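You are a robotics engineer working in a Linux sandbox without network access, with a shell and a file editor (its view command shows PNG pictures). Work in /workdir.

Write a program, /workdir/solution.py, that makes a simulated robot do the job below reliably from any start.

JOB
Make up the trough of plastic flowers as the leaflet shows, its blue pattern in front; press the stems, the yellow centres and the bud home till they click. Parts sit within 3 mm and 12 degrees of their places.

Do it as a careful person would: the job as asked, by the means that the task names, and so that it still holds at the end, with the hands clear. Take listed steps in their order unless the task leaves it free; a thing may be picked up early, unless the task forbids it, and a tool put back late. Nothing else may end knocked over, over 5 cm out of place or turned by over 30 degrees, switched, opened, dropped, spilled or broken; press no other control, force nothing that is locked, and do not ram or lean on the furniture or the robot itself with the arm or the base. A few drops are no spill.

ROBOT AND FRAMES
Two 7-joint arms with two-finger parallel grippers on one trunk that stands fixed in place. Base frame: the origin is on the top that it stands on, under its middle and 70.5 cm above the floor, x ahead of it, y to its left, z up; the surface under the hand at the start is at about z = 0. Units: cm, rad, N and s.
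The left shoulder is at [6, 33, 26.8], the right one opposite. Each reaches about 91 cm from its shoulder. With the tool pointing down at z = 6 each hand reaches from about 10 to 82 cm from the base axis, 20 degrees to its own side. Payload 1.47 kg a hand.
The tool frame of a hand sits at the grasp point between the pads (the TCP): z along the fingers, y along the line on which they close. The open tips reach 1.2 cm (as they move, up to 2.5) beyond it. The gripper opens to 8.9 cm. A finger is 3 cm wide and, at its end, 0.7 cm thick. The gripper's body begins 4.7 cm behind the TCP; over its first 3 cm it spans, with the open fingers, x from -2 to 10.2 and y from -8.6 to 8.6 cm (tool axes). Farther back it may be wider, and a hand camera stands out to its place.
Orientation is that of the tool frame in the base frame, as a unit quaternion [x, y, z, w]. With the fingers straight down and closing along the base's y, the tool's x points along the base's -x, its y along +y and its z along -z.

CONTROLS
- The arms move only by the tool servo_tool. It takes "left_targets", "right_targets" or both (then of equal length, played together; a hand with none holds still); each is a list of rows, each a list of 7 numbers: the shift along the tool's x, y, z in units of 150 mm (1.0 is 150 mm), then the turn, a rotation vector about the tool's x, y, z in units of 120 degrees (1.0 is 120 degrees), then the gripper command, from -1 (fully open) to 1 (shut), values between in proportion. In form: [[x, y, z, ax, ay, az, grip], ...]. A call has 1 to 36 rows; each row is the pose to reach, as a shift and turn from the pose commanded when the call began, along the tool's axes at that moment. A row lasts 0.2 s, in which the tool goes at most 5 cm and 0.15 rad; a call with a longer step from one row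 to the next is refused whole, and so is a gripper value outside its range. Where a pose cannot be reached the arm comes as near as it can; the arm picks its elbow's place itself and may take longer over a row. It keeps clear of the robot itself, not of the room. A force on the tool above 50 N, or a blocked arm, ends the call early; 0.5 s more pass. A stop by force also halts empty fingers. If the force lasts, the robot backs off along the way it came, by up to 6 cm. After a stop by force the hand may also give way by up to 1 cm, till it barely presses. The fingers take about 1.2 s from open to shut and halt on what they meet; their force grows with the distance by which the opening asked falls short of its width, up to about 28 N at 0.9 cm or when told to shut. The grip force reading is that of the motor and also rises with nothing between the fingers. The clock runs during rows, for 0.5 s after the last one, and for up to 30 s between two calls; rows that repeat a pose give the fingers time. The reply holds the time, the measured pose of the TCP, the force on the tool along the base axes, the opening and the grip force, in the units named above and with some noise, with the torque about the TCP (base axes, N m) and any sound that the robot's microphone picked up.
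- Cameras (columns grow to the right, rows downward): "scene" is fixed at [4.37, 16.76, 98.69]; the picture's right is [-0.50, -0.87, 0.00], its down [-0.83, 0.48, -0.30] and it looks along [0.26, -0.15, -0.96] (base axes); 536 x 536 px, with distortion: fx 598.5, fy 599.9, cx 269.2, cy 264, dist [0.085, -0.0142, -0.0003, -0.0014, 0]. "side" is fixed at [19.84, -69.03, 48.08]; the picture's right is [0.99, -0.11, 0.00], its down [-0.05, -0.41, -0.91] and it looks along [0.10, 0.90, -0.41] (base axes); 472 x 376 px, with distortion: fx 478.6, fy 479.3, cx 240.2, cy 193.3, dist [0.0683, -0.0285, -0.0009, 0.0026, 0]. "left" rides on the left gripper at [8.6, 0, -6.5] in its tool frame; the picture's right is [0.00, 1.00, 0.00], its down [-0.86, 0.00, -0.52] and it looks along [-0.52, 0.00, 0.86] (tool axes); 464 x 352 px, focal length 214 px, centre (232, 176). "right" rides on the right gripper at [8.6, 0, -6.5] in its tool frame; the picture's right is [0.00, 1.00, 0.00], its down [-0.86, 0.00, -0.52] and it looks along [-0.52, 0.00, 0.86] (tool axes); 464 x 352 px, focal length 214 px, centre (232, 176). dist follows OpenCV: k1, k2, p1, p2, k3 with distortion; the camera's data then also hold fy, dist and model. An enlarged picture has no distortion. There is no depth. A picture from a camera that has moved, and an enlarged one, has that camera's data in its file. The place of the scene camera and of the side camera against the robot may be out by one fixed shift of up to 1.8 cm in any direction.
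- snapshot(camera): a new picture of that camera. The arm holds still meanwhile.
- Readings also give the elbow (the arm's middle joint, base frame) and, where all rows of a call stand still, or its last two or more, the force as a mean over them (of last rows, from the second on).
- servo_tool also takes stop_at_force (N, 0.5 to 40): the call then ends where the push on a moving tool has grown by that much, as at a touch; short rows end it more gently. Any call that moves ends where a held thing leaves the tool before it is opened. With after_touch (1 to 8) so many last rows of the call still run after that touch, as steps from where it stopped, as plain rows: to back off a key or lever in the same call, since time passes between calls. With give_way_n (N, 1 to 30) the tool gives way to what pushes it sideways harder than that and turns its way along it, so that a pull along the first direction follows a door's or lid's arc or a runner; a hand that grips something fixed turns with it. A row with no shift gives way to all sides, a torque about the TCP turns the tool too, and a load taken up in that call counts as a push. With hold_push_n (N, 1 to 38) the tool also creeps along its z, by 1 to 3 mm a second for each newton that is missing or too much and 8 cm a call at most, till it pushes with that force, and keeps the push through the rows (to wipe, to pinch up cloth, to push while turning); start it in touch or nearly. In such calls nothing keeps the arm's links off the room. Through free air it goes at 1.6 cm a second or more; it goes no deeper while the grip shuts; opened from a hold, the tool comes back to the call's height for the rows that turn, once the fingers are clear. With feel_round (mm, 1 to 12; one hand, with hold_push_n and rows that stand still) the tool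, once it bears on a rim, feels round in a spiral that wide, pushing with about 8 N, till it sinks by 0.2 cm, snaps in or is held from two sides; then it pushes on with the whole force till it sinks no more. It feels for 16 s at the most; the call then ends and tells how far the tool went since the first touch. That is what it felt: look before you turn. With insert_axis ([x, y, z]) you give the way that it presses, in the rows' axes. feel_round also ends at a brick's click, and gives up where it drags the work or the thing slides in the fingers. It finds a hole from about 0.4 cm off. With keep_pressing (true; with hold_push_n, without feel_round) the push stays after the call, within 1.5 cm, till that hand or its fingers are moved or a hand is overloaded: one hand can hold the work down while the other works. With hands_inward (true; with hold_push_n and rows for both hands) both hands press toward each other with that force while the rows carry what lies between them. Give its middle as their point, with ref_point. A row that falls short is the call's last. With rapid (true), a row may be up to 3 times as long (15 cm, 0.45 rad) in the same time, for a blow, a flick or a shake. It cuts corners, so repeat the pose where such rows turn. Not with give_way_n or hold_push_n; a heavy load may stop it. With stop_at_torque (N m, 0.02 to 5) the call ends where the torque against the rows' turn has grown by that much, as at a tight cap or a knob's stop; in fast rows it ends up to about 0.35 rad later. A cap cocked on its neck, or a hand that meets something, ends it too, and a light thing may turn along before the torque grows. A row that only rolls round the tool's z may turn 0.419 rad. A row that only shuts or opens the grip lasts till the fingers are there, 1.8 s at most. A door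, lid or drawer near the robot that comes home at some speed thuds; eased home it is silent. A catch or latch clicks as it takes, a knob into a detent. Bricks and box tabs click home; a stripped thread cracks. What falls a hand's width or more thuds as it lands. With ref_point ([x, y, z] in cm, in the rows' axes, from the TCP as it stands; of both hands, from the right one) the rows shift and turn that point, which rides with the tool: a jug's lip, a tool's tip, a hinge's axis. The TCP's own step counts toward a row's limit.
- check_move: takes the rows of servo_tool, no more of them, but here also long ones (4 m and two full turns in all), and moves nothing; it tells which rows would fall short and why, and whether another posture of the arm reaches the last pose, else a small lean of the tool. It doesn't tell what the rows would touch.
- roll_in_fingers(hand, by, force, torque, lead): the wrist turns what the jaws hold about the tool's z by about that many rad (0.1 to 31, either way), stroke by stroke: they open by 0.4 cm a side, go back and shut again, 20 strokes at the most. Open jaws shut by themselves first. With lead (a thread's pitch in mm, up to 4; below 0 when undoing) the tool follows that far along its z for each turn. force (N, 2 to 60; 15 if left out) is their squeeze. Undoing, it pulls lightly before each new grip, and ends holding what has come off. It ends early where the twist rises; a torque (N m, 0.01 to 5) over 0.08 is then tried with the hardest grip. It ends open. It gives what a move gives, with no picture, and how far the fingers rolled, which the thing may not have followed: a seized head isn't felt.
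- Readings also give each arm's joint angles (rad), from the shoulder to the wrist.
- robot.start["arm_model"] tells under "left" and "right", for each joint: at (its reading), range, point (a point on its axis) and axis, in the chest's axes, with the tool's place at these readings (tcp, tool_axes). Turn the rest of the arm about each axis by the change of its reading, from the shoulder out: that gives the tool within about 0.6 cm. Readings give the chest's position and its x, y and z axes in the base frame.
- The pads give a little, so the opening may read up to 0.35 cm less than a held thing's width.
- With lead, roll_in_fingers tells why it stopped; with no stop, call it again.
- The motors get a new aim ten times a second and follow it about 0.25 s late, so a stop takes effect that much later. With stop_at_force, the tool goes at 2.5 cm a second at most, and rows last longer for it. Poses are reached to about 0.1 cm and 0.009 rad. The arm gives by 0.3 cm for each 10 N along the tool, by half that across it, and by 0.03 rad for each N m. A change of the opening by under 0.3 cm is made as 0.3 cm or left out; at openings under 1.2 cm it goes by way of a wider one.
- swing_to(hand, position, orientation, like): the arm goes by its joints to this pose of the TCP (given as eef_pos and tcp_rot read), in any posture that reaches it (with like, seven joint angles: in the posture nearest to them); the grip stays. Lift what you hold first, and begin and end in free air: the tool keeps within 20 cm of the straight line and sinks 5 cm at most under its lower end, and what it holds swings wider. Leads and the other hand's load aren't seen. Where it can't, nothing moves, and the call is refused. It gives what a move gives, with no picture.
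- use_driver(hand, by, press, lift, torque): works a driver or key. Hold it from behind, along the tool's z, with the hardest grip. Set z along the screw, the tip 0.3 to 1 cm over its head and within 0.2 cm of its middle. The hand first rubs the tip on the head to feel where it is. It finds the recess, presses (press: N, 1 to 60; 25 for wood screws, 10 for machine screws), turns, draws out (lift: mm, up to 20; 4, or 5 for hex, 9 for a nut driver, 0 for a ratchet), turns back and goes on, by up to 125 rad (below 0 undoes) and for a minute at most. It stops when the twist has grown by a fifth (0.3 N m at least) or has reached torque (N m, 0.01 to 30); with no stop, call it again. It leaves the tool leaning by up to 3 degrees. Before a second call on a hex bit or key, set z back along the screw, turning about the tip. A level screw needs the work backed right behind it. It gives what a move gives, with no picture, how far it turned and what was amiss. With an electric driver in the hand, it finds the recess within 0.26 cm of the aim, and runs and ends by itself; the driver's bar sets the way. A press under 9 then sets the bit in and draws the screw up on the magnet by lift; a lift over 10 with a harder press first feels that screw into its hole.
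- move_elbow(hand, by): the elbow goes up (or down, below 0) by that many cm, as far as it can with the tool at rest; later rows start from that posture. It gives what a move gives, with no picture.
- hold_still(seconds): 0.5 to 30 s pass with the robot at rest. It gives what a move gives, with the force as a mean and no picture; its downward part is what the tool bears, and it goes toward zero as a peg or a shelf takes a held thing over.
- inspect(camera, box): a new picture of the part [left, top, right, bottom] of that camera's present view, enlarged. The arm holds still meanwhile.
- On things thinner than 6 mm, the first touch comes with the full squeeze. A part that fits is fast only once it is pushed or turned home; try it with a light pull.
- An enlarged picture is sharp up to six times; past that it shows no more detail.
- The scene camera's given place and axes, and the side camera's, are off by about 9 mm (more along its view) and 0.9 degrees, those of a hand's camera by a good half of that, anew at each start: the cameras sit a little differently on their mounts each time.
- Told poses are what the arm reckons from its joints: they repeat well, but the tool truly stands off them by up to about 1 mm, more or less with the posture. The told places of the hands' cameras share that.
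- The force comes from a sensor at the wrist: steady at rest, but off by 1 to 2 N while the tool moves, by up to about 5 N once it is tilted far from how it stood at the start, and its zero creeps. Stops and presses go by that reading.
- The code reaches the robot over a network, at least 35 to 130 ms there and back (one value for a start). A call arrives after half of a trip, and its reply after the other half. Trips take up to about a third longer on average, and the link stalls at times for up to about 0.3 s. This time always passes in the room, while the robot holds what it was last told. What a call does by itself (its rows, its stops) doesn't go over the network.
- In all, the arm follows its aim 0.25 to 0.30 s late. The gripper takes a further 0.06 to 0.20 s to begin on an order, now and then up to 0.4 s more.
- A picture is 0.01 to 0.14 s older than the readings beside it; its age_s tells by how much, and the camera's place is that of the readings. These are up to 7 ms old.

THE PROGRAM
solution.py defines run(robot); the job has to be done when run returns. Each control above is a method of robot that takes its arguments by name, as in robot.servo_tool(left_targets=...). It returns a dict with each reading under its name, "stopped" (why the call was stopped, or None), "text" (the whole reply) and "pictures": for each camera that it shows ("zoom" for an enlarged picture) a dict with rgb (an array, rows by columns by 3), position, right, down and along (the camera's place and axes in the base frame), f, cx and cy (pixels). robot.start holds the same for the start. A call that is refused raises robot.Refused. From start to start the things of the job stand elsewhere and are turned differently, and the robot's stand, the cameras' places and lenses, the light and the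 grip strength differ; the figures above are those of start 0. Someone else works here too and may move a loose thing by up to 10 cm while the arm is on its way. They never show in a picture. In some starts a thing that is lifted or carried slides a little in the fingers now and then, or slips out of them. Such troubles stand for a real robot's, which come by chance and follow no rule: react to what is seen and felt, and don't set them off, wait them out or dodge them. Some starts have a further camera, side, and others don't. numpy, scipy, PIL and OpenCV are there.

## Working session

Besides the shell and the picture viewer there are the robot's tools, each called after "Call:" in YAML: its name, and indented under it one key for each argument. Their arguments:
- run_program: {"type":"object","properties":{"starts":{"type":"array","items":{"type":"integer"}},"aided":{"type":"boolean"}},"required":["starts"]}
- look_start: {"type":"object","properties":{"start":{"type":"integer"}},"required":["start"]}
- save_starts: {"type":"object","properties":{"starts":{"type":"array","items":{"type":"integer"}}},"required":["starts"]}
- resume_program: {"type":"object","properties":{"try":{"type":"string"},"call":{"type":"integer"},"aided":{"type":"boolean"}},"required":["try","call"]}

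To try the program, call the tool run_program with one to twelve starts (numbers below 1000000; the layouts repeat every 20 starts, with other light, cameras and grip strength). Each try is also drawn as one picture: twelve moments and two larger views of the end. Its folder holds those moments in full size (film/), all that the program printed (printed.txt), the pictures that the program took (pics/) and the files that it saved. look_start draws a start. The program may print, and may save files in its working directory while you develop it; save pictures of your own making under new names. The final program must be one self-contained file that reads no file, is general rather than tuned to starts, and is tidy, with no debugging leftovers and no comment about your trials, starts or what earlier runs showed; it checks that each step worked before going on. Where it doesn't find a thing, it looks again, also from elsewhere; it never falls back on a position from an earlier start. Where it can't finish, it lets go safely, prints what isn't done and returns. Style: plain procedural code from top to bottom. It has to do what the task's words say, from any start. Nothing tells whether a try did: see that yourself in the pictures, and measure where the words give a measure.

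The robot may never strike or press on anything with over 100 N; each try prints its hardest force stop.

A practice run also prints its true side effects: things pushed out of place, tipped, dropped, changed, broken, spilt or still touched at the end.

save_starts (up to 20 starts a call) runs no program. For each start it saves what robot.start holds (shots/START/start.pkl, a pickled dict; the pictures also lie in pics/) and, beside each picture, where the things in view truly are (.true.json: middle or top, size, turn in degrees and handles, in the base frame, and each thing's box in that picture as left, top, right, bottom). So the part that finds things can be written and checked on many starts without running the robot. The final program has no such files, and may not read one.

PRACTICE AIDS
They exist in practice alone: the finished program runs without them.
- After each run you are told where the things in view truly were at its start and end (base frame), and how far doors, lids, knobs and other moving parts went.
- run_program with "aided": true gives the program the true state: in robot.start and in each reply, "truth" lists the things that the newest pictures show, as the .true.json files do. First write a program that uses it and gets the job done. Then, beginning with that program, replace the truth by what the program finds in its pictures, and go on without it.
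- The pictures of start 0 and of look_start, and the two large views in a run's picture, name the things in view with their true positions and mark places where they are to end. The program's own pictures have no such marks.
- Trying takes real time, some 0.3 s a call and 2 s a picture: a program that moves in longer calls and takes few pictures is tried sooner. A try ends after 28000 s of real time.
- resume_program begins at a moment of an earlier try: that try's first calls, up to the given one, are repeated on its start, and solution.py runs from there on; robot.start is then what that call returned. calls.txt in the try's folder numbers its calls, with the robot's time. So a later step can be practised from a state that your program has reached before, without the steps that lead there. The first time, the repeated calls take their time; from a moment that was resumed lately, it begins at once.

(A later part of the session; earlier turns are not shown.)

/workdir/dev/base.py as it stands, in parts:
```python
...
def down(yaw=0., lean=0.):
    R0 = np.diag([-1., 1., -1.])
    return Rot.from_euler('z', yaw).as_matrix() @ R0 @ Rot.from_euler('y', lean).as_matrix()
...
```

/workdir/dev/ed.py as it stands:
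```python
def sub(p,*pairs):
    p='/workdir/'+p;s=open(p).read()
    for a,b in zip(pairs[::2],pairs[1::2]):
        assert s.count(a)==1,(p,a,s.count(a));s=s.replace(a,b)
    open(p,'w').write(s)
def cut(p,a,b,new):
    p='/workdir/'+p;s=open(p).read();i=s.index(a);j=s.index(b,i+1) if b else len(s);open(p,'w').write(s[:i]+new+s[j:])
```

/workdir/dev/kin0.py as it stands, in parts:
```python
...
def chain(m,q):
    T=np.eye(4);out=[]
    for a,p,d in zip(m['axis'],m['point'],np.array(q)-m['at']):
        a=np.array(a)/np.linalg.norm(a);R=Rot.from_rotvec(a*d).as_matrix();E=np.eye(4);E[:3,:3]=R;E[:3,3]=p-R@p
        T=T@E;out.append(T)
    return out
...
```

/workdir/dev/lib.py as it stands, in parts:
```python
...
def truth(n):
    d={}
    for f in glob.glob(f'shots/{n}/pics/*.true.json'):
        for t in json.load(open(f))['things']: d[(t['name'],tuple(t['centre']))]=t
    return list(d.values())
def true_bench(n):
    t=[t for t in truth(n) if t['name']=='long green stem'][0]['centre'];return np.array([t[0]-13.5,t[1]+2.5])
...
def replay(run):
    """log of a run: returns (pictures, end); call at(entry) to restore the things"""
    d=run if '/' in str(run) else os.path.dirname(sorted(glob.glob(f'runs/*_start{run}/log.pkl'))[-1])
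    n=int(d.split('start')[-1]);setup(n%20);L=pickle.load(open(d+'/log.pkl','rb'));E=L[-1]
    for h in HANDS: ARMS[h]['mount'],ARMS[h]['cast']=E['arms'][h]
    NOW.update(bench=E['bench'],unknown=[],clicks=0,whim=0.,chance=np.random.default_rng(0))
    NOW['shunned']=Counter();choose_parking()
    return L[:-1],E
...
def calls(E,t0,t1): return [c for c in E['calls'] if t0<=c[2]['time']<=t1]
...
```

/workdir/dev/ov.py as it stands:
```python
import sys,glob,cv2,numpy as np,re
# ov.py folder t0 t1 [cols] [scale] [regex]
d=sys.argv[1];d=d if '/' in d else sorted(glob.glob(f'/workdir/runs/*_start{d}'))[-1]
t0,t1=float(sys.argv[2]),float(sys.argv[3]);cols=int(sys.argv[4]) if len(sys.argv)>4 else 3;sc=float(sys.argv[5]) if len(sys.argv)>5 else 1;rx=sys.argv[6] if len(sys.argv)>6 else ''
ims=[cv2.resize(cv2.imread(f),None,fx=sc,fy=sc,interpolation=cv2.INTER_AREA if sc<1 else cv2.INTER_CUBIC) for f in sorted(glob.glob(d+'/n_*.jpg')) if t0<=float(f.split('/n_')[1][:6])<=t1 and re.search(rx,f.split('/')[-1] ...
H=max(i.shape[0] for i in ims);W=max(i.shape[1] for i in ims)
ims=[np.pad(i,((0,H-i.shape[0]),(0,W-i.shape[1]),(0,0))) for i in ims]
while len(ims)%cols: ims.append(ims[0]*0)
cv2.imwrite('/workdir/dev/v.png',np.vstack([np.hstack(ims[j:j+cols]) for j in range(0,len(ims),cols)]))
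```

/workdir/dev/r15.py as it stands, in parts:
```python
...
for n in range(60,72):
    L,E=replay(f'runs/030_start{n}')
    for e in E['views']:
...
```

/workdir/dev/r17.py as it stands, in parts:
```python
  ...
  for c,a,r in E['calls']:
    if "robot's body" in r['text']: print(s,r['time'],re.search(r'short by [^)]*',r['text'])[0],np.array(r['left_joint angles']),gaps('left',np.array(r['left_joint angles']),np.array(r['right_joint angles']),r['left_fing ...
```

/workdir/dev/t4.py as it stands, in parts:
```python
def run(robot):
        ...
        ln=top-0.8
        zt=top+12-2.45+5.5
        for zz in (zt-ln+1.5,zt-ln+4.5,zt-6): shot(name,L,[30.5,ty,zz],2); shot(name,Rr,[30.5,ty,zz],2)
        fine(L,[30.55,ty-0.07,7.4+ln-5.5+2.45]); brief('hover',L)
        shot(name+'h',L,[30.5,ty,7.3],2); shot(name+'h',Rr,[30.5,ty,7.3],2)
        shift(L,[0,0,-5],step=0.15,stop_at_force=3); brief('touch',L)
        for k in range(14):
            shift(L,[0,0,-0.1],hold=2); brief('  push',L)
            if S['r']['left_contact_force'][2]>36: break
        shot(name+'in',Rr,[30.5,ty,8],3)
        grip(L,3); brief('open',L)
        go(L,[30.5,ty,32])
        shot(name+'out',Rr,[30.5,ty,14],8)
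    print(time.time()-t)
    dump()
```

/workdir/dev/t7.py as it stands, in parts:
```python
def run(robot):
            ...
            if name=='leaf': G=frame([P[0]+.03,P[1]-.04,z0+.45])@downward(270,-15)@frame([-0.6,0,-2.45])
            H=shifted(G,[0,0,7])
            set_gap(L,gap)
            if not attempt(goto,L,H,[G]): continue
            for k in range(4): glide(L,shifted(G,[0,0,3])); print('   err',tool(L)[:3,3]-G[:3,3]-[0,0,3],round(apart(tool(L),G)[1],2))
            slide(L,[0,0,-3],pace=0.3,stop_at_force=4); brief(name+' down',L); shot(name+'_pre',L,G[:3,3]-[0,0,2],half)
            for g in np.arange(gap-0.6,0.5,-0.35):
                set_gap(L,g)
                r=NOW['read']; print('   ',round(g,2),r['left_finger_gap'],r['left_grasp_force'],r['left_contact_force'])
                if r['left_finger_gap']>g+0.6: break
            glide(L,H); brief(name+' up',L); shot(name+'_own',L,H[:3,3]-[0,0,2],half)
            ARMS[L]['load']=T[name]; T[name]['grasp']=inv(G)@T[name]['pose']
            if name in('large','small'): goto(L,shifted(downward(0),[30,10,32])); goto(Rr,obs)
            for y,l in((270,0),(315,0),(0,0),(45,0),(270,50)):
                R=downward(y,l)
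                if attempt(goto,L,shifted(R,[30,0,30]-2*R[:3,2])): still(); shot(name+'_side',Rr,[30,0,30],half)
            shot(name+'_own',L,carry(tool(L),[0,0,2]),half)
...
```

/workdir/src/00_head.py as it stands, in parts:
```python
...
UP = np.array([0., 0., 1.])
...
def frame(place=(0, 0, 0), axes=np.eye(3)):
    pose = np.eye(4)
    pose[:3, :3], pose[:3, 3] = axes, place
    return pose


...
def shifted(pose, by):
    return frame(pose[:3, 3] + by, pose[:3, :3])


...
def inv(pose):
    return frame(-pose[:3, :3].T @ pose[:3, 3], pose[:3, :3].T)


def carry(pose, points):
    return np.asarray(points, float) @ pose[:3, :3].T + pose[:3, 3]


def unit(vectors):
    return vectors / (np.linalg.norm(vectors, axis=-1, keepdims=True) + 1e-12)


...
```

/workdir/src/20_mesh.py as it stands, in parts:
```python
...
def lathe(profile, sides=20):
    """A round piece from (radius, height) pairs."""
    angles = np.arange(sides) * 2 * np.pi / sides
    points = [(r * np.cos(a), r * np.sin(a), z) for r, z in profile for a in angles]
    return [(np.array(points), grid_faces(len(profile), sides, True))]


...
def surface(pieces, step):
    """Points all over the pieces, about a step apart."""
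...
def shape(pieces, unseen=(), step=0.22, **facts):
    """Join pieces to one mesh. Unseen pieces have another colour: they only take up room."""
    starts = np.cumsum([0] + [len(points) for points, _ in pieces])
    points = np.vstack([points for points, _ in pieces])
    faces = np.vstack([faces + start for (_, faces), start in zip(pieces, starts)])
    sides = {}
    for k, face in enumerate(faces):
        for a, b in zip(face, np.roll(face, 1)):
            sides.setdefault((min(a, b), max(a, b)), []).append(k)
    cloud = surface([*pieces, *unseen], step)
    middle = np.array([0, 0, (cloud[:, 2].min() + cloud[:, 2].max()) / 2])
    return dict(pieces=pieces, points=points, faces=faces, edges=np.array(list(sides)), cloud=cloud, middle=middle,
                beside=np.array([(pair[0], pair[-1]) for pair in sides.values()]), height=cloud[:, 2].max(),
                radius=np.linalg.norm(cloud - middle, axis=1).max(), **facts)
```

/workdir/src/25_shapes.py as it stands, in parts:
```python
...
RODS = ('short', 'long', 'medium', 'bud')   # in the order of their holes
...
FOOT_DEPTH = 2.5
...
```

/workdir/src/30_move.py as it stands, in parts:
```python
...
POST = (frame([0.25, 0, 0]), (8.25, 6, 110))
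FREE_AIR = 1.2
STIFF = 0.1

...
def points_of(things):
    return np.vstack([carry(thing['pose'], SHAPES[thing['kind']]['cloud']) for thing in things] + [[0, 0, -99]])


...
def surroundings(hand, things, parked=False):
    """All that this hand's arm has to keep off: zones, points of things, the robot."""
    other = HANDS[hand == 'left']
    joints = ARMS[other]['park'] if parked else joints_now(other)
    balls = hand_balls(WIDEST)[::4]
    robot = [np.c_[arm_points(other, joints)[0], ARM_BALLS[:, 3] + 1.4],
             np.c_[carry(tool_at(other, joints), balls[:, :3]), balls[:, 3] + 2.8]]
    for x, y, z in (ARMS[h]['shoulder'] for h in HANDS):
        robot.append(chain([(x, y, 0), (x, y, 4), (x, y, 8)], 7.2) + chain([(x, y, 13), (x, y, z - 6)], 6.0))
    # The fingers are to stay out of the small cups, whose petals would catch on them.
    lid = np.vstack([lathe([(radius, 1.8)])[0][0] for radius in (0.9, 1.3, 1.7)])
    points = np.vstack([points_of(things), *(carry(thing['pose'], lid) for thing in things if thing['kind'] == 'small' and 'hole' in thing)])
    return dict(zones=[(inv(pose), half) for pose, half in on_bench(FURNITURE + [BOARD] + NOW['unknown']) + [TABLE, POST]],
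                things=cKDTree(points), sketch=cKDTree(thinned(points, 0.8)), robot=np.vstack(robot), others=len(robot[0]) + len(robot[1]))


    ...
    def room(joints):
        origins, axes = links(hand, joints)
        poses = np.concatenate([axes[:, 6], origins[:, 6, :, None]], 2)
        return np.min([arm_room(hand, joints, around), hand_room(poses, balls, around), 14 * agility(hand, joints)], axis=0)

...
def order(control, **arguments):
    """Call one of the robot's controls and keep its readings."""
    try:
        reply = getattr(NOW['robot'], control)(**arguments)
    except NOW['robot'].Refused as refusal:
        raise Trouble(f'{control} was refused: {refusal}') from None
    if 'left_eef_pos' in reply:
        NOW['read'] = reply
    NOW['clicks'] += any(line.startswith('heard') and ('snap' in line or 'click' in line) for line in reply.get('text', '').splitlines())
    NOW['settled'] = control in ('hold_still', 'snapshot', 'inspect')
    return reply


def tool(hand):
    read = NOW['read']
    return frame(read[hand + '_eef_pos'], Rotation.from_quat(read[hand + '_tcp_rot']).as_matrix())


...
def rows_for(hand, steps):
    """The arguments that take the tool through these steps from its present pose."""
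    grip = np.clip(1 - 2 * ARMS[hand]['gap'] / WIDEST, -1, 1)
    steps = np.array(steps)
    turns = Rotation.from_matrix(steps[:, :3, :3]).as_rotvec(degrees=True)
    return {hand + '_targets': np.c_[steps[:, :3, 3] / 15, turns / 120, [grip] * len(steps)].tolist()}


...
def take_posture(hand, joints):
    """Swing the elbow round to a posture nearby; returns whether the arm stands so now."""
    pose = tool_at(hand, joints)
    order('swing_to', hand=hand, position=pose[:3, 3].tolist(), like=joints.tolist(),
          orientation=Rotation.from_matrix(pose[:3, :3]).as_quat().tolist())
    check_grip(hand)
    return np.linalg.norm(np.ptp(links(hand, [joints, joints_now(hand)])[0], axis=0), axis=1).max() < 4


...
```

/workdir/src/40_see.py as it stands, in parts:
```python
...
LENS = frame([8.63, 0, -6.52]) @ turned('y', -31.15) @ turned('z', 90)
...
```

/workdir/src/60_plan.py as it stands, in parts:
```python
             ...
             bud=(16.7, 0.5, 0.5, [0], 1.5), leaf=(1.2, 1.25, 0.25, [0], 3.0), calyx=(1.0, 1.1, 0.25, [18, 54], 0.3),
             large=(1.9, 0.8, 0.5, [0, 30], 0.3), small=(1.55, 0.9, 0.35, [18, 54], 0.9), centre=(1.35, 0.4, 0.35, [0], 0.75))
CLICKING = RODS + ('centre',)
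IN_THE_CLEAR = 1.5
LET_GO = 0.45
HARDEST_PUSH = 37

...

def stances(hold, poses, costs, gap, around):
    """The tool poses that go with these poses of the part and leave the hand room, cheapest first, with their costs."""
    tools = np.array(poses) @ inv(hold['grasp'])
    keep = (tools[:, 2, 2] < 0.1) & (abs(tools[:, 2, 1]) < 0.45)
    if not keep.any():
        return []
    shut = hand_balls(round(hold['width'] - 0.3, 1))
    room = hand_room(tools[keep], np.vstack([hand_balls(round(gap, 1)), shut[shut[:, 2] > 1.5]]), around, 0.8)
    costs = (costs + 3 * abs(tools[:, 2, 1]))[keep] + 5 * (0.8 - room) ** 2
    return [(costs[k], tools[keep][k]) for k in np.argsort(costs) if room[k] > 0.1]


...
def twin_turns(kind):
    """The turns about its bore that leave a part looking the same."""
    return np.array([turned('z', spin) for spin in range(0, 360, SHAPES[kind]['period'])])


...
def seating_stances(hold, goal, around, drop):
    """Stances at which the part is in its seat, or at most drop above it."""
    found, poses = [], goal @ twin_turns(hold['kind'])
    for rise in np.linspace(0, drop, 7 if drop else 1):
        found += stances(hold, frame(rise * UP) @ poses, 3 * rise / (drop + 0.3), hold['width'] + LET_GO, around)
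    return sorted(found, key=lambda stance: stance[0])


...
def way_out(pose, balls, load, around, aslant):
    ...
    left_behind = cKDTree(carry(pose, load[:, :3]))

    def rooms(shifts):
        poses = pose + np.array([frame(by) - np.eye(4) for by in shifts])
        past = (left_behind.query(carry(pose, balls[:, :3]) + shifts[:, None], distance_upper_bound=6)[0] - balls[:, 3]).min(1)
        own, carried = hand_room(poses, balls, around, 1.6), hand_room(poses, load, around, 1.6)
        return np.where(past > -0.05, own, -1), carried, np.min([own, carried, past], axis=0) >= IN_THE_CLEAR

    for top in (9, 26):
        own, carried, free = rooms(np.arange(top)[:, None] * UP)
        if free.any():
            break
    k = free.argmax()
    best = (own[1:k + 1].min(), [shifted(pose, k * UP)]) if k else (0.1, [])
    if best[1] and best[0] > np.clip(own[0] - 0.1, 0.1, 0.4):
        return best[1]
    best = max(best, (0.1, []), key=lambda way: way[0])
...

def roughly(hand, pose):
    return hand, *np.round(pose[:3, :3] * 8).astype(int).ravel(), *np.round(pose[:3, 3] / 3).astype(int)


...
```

View /workdir/dev/v.png

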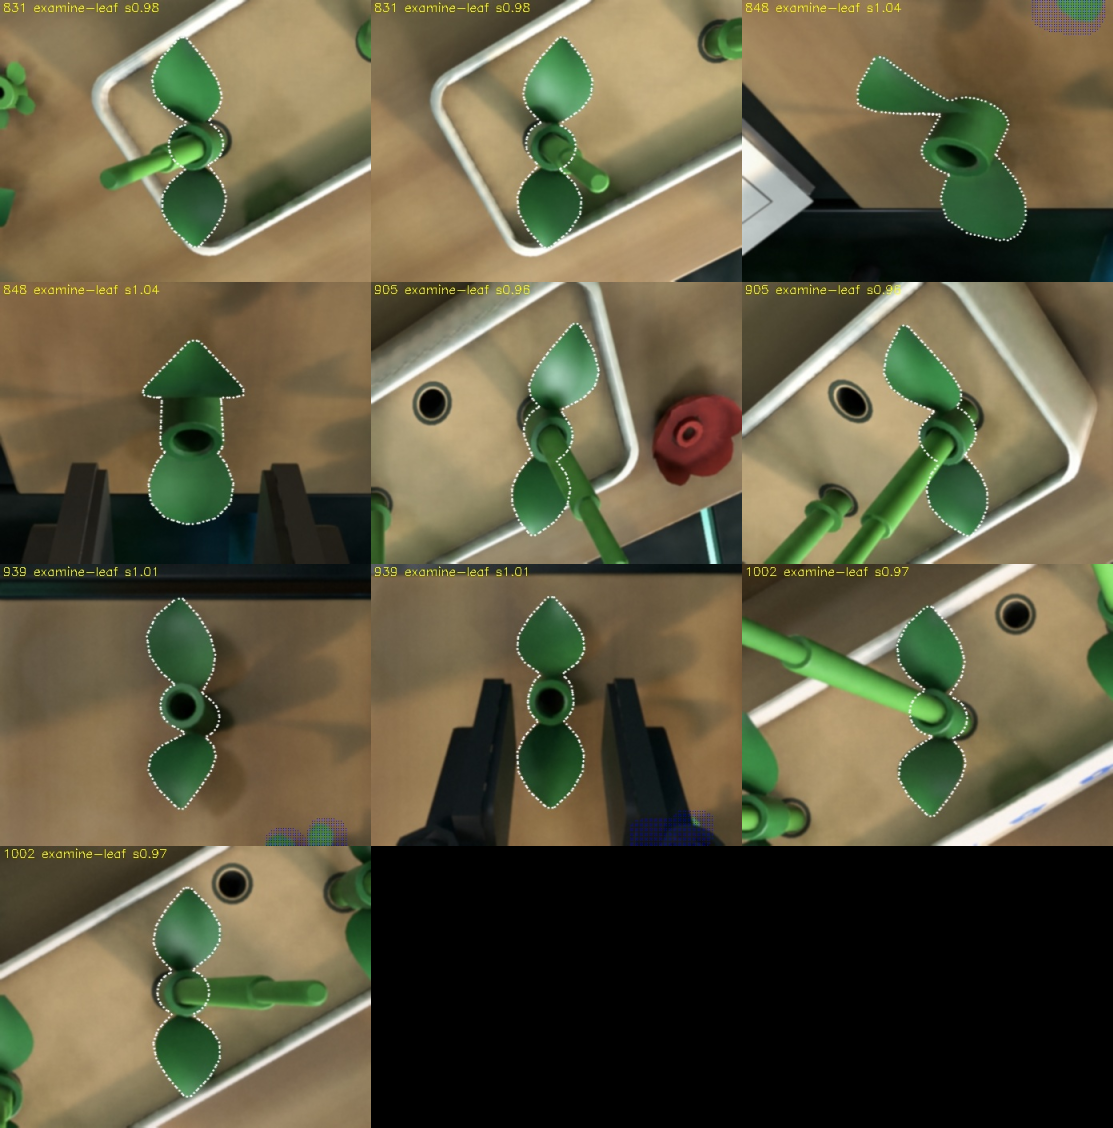

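```bash
cd /workdir; export OMP_NUM_THREADS=1 OPENBLAS_NUM_THREADS=1; cat > dev/r20.py <<'EOF'
from lib import *
L,E=replay('runs/030_start67')
last=None
for d in L:
    if d.get('truth') and 1100<d['read']['time']<1700:
        s=[(x['centre'],round(x['yaw']),round(x['tilt'])) for x in d['truth'] if 'leaf' in x['name'] and x['centre'][1]<11]
        if s!=last and s: print(round(d['read']['time']),s)
        last=s or last
for c,a,r in calls(E,1212,1245): print(c,round(r['time'],1),np.array(r['left_eef_pos']),np.array(r['left_contact_force']),r['left_finger_gap'],r['left_grasp_force'],(r['stopped'] or '')[:50])
EOF
python dev/r20.py; sed -n 100,112p runs/030_start67/notes.txt | cut -c1-170;  python dev/ov.py 67 1200 1250 3 0.8
```

```text
1103 [([30.5, 5.4, 9.4], -30, 0)]
1129 [([30.5, 5.4, 9.4], -18, 0)]
1231 [([31.1, 5.1, 19.2], -46, 59)]
1243 [([39.7, 3.1, 1.8], -136, 76)]
servo_tool 1212.3 [28.34  6.58 23.93] [ 0.2 -1.4 -1.3] 4.23 0.1 
servo_tool 1214.4 [28.52  6.52 24.01] [-0.1 -1.2 -1. ] 4.2 0.0 
servo_tool 1220.4 [28.57  6.5  10.92] [ 0.4 -1.6 -1.1] 4.2 0.2 
servo_tool 1222.0 [28.47  6.54 10.  ] [ 0.2 -1.5 -1.1] 4.23 0.0 
servo_tool 1223.4 [28.47  6.54  9.99] [ 0.1 -1.4 -1.4] 3.08 17.7 
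servo_tool 1229.7 [28.63  6.66 23.94] [ 0.  -1.5 -1.2] 3.08 18.3 
hold_still 1230.7 [28.62  6.65 23.95] [ 0.  -1.5 -1.2] 3.08 18.2 
servo_tool 1237.8 [31.71  6.72 24.37] [-0.2 -0.5 -0.6] 3.08 17.6 
servo_tool 1239.8 [30.98  5.12 24.54] [-0.1 -0.4 -0.4] 3.05 16.8 
servo_tool 1241.7 [32.08 12.29 27.48] [-0.3 -0.7 -0.8] 3.05 16.5 
hold_still 1242.8 [32.06 12.18 27.5 ] [-0.6 -0.7 -0.9] 3.05 16.6 
servo_tool 1244.2 [30.97  5.14 24.59] [-0.1 -0.6 -0.5] 3.05 17.0 
1212 examine-calyx s0.91 [28.85  6.61  7.56] d [ 0.06 -0.05  0.01] r [-0.  0.  1.] T0
1223 GRIP calyx green left c10 lean -30 yaw 164 w3.32 gap 3.08 F17.7 [ 0.1 -1.4 -1.4] off [-0.08 -0.02  0.02] seat
1231 grasp-calyx s0.62 [1.15 0.01 2.71] d [-0.04 -0.12 -0.08] r [-3.  0. -5.] gap 3.08
1231 grasp-calyx s0.88 [ 1.3  -0.    2.65] d [ 0.11 -0.13 -0.13] r [-3.  9. -6.] gap 3.08
1246 pin-medium s0.99 [30.45  5.49 19.35] d [-0.03 -0.01  0.06] r [-0. -0.  0.] 
1247 grasp-calyx s0.96 [1.29 0.02 2.64] d [-0.01  0.02 -0.01] r [ 6. -0.  9.] gap 3.05
1257 thread (0, 0) left 0.09 entry 3.65 lean -39 yaw 329 off [ 0.02 -0.  ] [-1.2 -0.3  0.3]
1267 examine-calyx s0.97 [30.55  5.46 16.36] d [ 0.1  -0.03  0.08] r [-0.  0. -4.] T0
1267 SEAT calyx 2 [0.03 0.1  0.08] T0 spin -4 False
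1309 CHECK right hand would fall short: row 2 (row 2: the arm would meet the robot's body; short by 2.4 cm and 0.0 rad; no clear posture reaches the last pose from here; 
1331 CHECK right hand would fall short: row 2 (row 2: the arm would meet the robot's body; short by 2.4 cm and 0.0 rad; no clear posture reaches the last pose from here; 
1379 CHECK left hand would fall short: row 2 (row 2: the arm would meet the robot's body; short by 2.2 cm and 0.0 rad; no clear posture reaches the last pose from here; i
1403 CHECK left hand would fall short: row 2 (row 2: the arm would meet the robot's body; short by 2.4 cm and 0.0 rad; no clear posture reaches the last pose from here; i
```

View /workdir/dev/v.png

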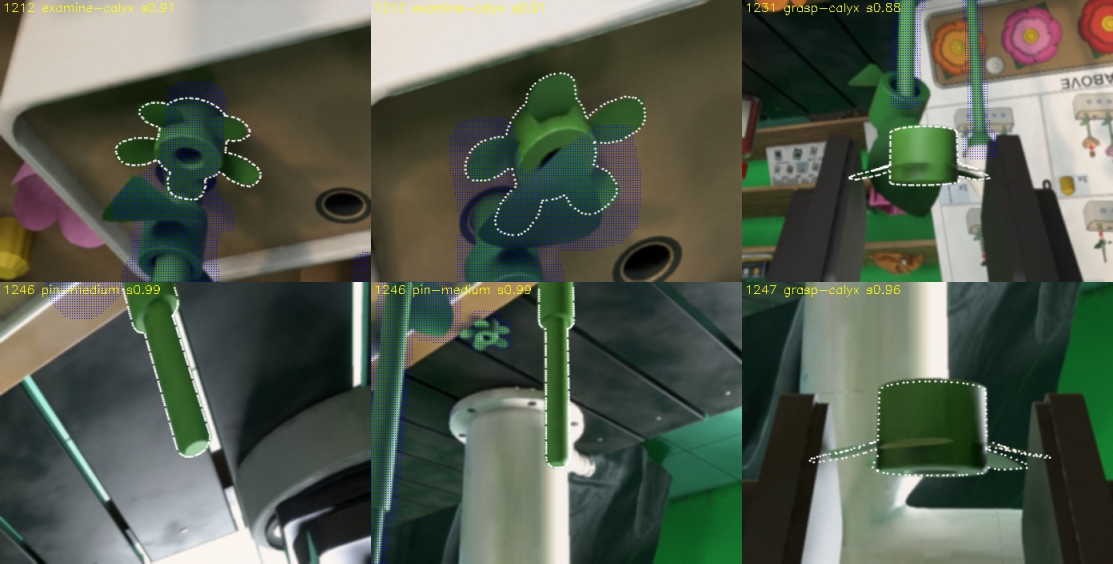

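```bash
cd /workdir; export OMP_NUM_THREADS=1 OPENBLAS_NUM_THREADS=1; cat > dev/r21.py <<'EOF'
from lib import *
for n in range(20):
    T=truth(n);b=true_bench(n)
    print(n,b,[(t['name'][:8],(np.array(t['centre'])-[*b,0]).round(1).tolist(),t.get('yaw'),t.get('size')) for t in T if 'leaflet' in t['name'] or 'trough' in t['name'] and abs(t['yaw']+90)>2])
print(sorted({t['name'] for n in range(20) for t in truth(n)}))
EOF
python dev/r21.py; ls shots/15/pics; cat dev/r13.py
```

```text
0 [30.5  8. ] []
1 [30.5 18. ] []
2 [30.5 18. ] []
3 [30.5 13. ] []
4 [25.5 23. ] []
5 [25.5  8. ] []
6 [30.5 18. ] []
7 [30.5 13. ] []
8 [30.5 13. ] []
9 [30.5  8. ] []
10 [30.5 13. ] []
11 [30.5  8. ] []
12 [30.5 13. ] []
13 [30.5 13. ] []
14 [30.5 13. ] []
15 [25.5  8. ] [('white fl', [-5.6, 2.7, 4.2], -177.0, [21.5, 8.2, 6.8])]
16 [30.5 13. ] []
17 [30.5 13. ] []
18 [30.5 23. ] []
19 [30.5  8. ] []
['green calyx', 'large orange petal cup', 'large pink petal cup', 'large red petal cup', 'leaf pair', 'long green stem', 'short green stem', 'small orange petal cup', 'small pink petal cup', 'small red petal cup', 'white flower trough', 'yellow flower centre']
000_left.json
000_left.png
000_left.true.json
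000_right.json
000_right.png
000_right.true.json
000_scene.json
000_scene.png
000_scene.true.json
000_side.json
000_side.png
000_side.true.json
from lib import *
# draw trolley zone into the scene / side pictures of a start
ims=[]
for n in map(int,sys.argv[1:]):
    st=setup(n)
    for cam in ('scene','side'):
        if cam not in st['pictures']: continue
        v=as_view(st['pictures'][cam]);im=np.ascontiguousarray(st['pictures'][cam]['rgb'][:,:,::-1]);k=1.4;im=cv2.resize(im,None,fx=k,fy=k,interpolation=cv2.INTER_CUBIC)
        for pose,half in on_bench(FURNITURE[:2]):
            h=np.array(half,float);h[2]=min(h[2],70)
            for ax in range(3):
                for a,b in product((-1,1),repeat=2):
                    p=np.insert([a,b],ax,0).astype(float);P=np.array([p+np.eye(3)[ax]*t for t in np.linspace(-1,1,40)])*h;P=P[P[:,2]>=0]
                    if len(P):
                        u,d=pixels(v,carry(pose,P))
                        for w in u[d>2]: cv2.circle(im,tuple((w*k).astype(int).tolist()),1,(0,0,255),-1)
        ims.append(im)
sheet(ims,2)
```

View /workdir/shots/15/pics/000_scene.png

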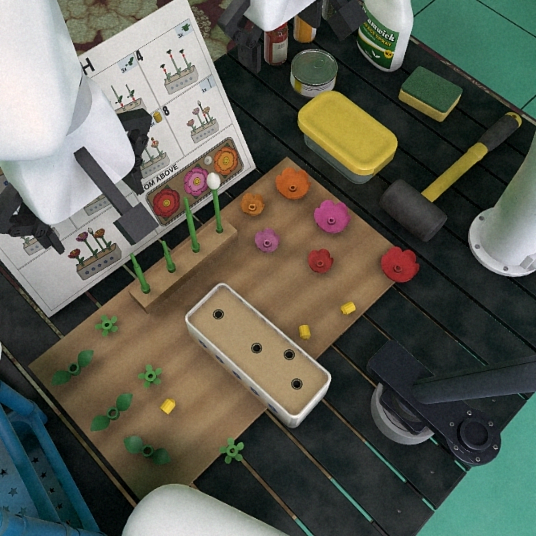

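```bash
cd /workdir; export OMP_NUM_THREADS=1 OPENBLAS_NUM_THREADS=1; cat > dev/r22.py <<'EOF'
from lib import *
# increments of (measured - commanded) over consecutive small servo calls
S=[];seqs=[]
for n in (60,63,68,71):
    L,E=replay(f'runs/030_start{n}');prev=None;seq=[]
    for c,a,r in E['calls']:
        hand=[k for k in a if k.endswith('_targets')]
        P=lambda r,h: frame(r[h+'_eef_pos'],Rotation.from_quat(r[h+'_tcp_rot']).as_matrix())
        if c=='servo_tool' and prev is not None and not r['stopped'] and not prev['stopped']:
            h=hand[0][:-8];row=np.array(a[hand[0]][-1]);step=frame(row[:3]*15,Rotation.from_rotvec(row[3:6]*120,degrees=True).as_matrix())
            if np.linalg.norm(row[3:6])*120<2 and 0.3<np.linalg.norm(row[:3])*15<8 and np.linalg.norm(r[h+'_contact_force'])<2.5 and np.linalg.norm(prev[h+'_contact_force'])<2.5:
                e=inv(P(prev,h)@step)@P(r,h);seq.append(np.r_[e[:3,3],np.degrees(Rotation.from_matrix(e[:3,:3]).as_rotvec())])
            else: seqs.append(seq);seq=[]
        elif c=='servo_tool' or c=='swing_to': seqs.append(seq);seq=[]
        prev=r
A=np.array([x for s in seqs for x in s]);print(len(A),'sd',A.std(0))
B=np.array([(s[k],s[k+1]) for s in seqs for k in range(len(s)-1)]);print(len(B),'lag1',[round(np.corrcoef(B[:,0,j],B[:,1,j])[0,1],2) for j in range(6)])
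EOF
python dev/r22.py
```

```text
1135 sd [0.04  0.042 0.046 0.159 0.16  0.162]
407 lag1 [np.float64(-0.29), np.float64(-0.26), np.float64(-0.33), np.float64(-0.27), np.float64(-0.42), np.float64(-0.35)]
```

```bash
cd /workdir; cp -r src src_bak_032; cat dev/ed.py; cat > /tmp/e1.py <<'EOF'
exec(open('dev/ed.py').read())
sub('src/20_mesh.py',
'''    """Join pieces to one mesh. Unseen pieces have another colour: they only take up room."""
    starts = np.cumsum([0] + [len(points) for points, _ in pieces])
    points = np.vstack([points for points, _ in pieces])
    faces = np.vstack([faces + start for (_, faces), start in zip(pieces, starts)])
    sides = {}
    for k, face in enumerate(faces):
        for a, b in zip(face, np.roll(face, 1)):
            sides.setdefault((min(a, b), max(a, b)), []).append(k)
    cloud = surface([*pieces, *unseen], step)
''',
'''    """Join pieces to one mesh. Unseen pieces have another colour: they take up room, but their edges are not looked for."""
    whole = [*pieces, *unseen]
    starts = np.cumsum([0] + [len(points) for points, _ in whole])
    points = np.vstack([points for points, _ in whole])
    faces = np.vstack([faces + start for (_, faces), start in zip(whole, starts)])
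    sides = {}
    for k, face in enumerate(faces[:sum(len(own) for _, own in pieces)]):
        for a, b in zip(face, np.roll(face, 1)):
            sides.setdefault((min(a, b), max(a, b)), []).append(k)
    cloud = surface(whole, step)
''')
sub('src/30_move.py',
'''    # The fingers are to stay out of the small cups, whose petals would catch on them.
    lid = np.vstack([lathe([(radius, 1.8)])[0][0] for radius in (0.9, 1.3, 1.7)])
    points = np.vstack([points_of(things), *(carry(thing['pose'], lid) for thing in things if thing['kind'] == 'small' and 'hole' in thing)])
''',
'''    points = np.vstack([points_of(things), *(carry(thing['pose'], LIDS[thing['kind']]) for thing in things if thing['kind'] in LIDS and 'hole' in thing)])
''',
'''FREE_AIR = 1.2
''',
'''# The fingers are to stay out of the cups on the stems, whose petals would catch on them.
LIDS = dict(small=lathe([(0.9, 1.8), (1.3, 1.8), (1.7, 1.8)])[0][0], large=lathe([(2.6, 2.45), (3.0, 2.45)], 48)[0][0])
FREE_AIR = 1.2
''')
sub('src/60_plan.py',
"small=(1.55, 0.9, 0.35, [18, 54], 0.9)","small=(1.55, 0.9, 0.35, [18, 54], 1.1)",
'''def stances(hold, poses, costs, gap, around):
    """The tool poses that go with these poses of the part and leave the hand room, cheapest first, with their costs."""''',
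'''def stances(hold, poses, costs, gap, around, more=()):
    """The tool poses that go with these poses of the part and leave room for the hand and more balls; cheapest first, with their costs."""''',
"shut[shut[:, 2] > 1.5]]), around, 0.8)","shut[shut[:, 2] > 1.5], *more]), around, 0.8)",
'''    """Stances at which the part is in its seat, or at most drop above it."""
    found, poses = [], goal @ twin_turns(hold['kind'])
    for rise in np.linspace(0, drop, 7 if drop else 1):
        found += stances(hold, frame(rise * UP) @ poses, 3 * rise / (drop + 0.3), hold['width'] + LET_GO, around)
''',
'''    """Stances at which the part is in its seat, or at most drop above it. The camera must see a stem's hole on the way down."""
    found, poses, sight = [], goal @ twin_turns(hold['kind']), ()
    if hold['kind'] in RODS:
        lens, hole = LENS[:3, 3] + (FOOT_DEPTH + AIMING) * hold['grasp'][:3, 2], carry(hold['grasp'], FOOT_DEPTH * UP)
        sight = chain([lens, hole + 2.5 * unit(lens - hole)], 0.7)
    for rise in np.linspace(0, drop, 7 if drop else 1):
        found += stances(hold, frame(rise * UP) @ poses, 3 * rise / (drop + 0.3), hold['width'] + LET_GO, around, sight)
''',
"LET_GO = 0.45\n","AIMING = 5.0   # from this height over its hole a stem is aimed\nLET_GO = 0.45\n")
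cut('src/60_plan.py','    for top in (9, 26):','def roughly(',
'''    def tightest(own, carried, loose):
        return np.minimum.accumulate(np.where(loose, np.minimum(own, carried + 0.1), own))

    rises = np.r_[0, 0.5, 1:26]
    for count in (10, len(rises)):
        own, carried, free = rooms(rises[:count, None] * UP)
        if free.any():
            break
    # From where the load first hangs free, it too has to keep off everything.
    loose = np.maximum.accumulate(carried > 0.3) & aslant
    tight, k = tightest(np.r_[9, own[1:]], carried, loose), free.argmax()
    best = (tight[k], [shifted(pose, rises[k] * UP)]) if k and tight[k] > 0.1 else (0.1, [])
    knees = [k for k in (1, 2, 4, 7) if loose[k] and tight[k] > best[0] + 0.05]
    if not knees or best[1] and best[0] > np.clip(own[0] - 0.1, 0.1, 0.4):
        return best[1]
    slants = unit(np.array([(x, y, 1) for x, y in product((0, -0.3, 0.3, -0.7, 0.7, -1.6, 1.6), repeat=2)]))
    paths = np.array([rises[k] * UP + np.arange(15)[:, None] * slant for k in knees for slant in slants])
    steep = 0.1 * np.tile(slants[:, 2] - 1, len(knees))
    hopes = np.minimum(np.min(rooms(paths[:, [1, 3, 7]].reshape(-1, 3))[:2], axis=0).reshape(-1, 3).min(1), 0.6) + steep
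    for n in np.argsort(-hopes)[:6]:
        aside, loaded, free = rooms(paths[n])
        k = free.argmax()
        worst = min(tight[knees[n // len(slants)]], tightest(aside, loaded, True)[k], 0.6) + steep[n]
        if k and worst > best[0]:
            best = worst, [shifted(pose, paths[n, 0]), shifted(pose, paths[n, k])]
    return best[1]


''')
EOF
python /tmp/e1.py; sed -n '/^def way_out/,/^def roughly/p' src/60_plan.py | head -20
```

```text
def sub(p,*pairs):
    p='/workdir/'+p;s=open(p).read()
    for a,b in zip(pairs[::2],pairs[1::2]):
        assert s.count(a)==1,(p,a,s.count(a));s=s.replace(a,b)
    open(p,'w').write(s)
def cut(p,a,b,new):
    p='/workdir/'+p;s=open(p).read();i=s.index(a);j=s.index(b,i+1) if b else len(s);open(p,'w').write(s[:i]+new+s[j:])
def way_out(pose, balls, load, around, aslant):
    """Poses by which the hand gets from this one into the clear, with its load or leaving it behind; none if it cannot."""
    left_behind = cKDTree(carry(pose, load[:, :3]))

    def rooms(shifts):
        poses = pose + np.array([frame(by) - np.eye(4) for by in shifts])
        past = (left_behind.query(carry(pose, balls[:, :3]) + shifts[:, None], distance_upper_bound=6)[0] - balls[:, 3]).min(1)
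        own, carried = hand_room(poses, balls, around, 1.6), hand_room(poses, load, around, 1.6)
        return np.where(past > -0.05, own, -1), carried, np.min([own, carried, past], axis=0) >= IN_THE_CLEAR

    def tightest(own, carried, loose):
        return np.minimum.accumulate(np.where(loose, np.minimum(own, carried + 0.1), own))

    rises = np.r_[0, 0.5, 1:26]
    for count in (10, len(rises)):
        own, carried, free = rooms(rises[:count, None] * UP)
        if free.any():
            break
    # From where the load first hangs free, it too has to keep off everything.
    loose = np.maximum.accumulate(carried > 0.3) & aslant
```

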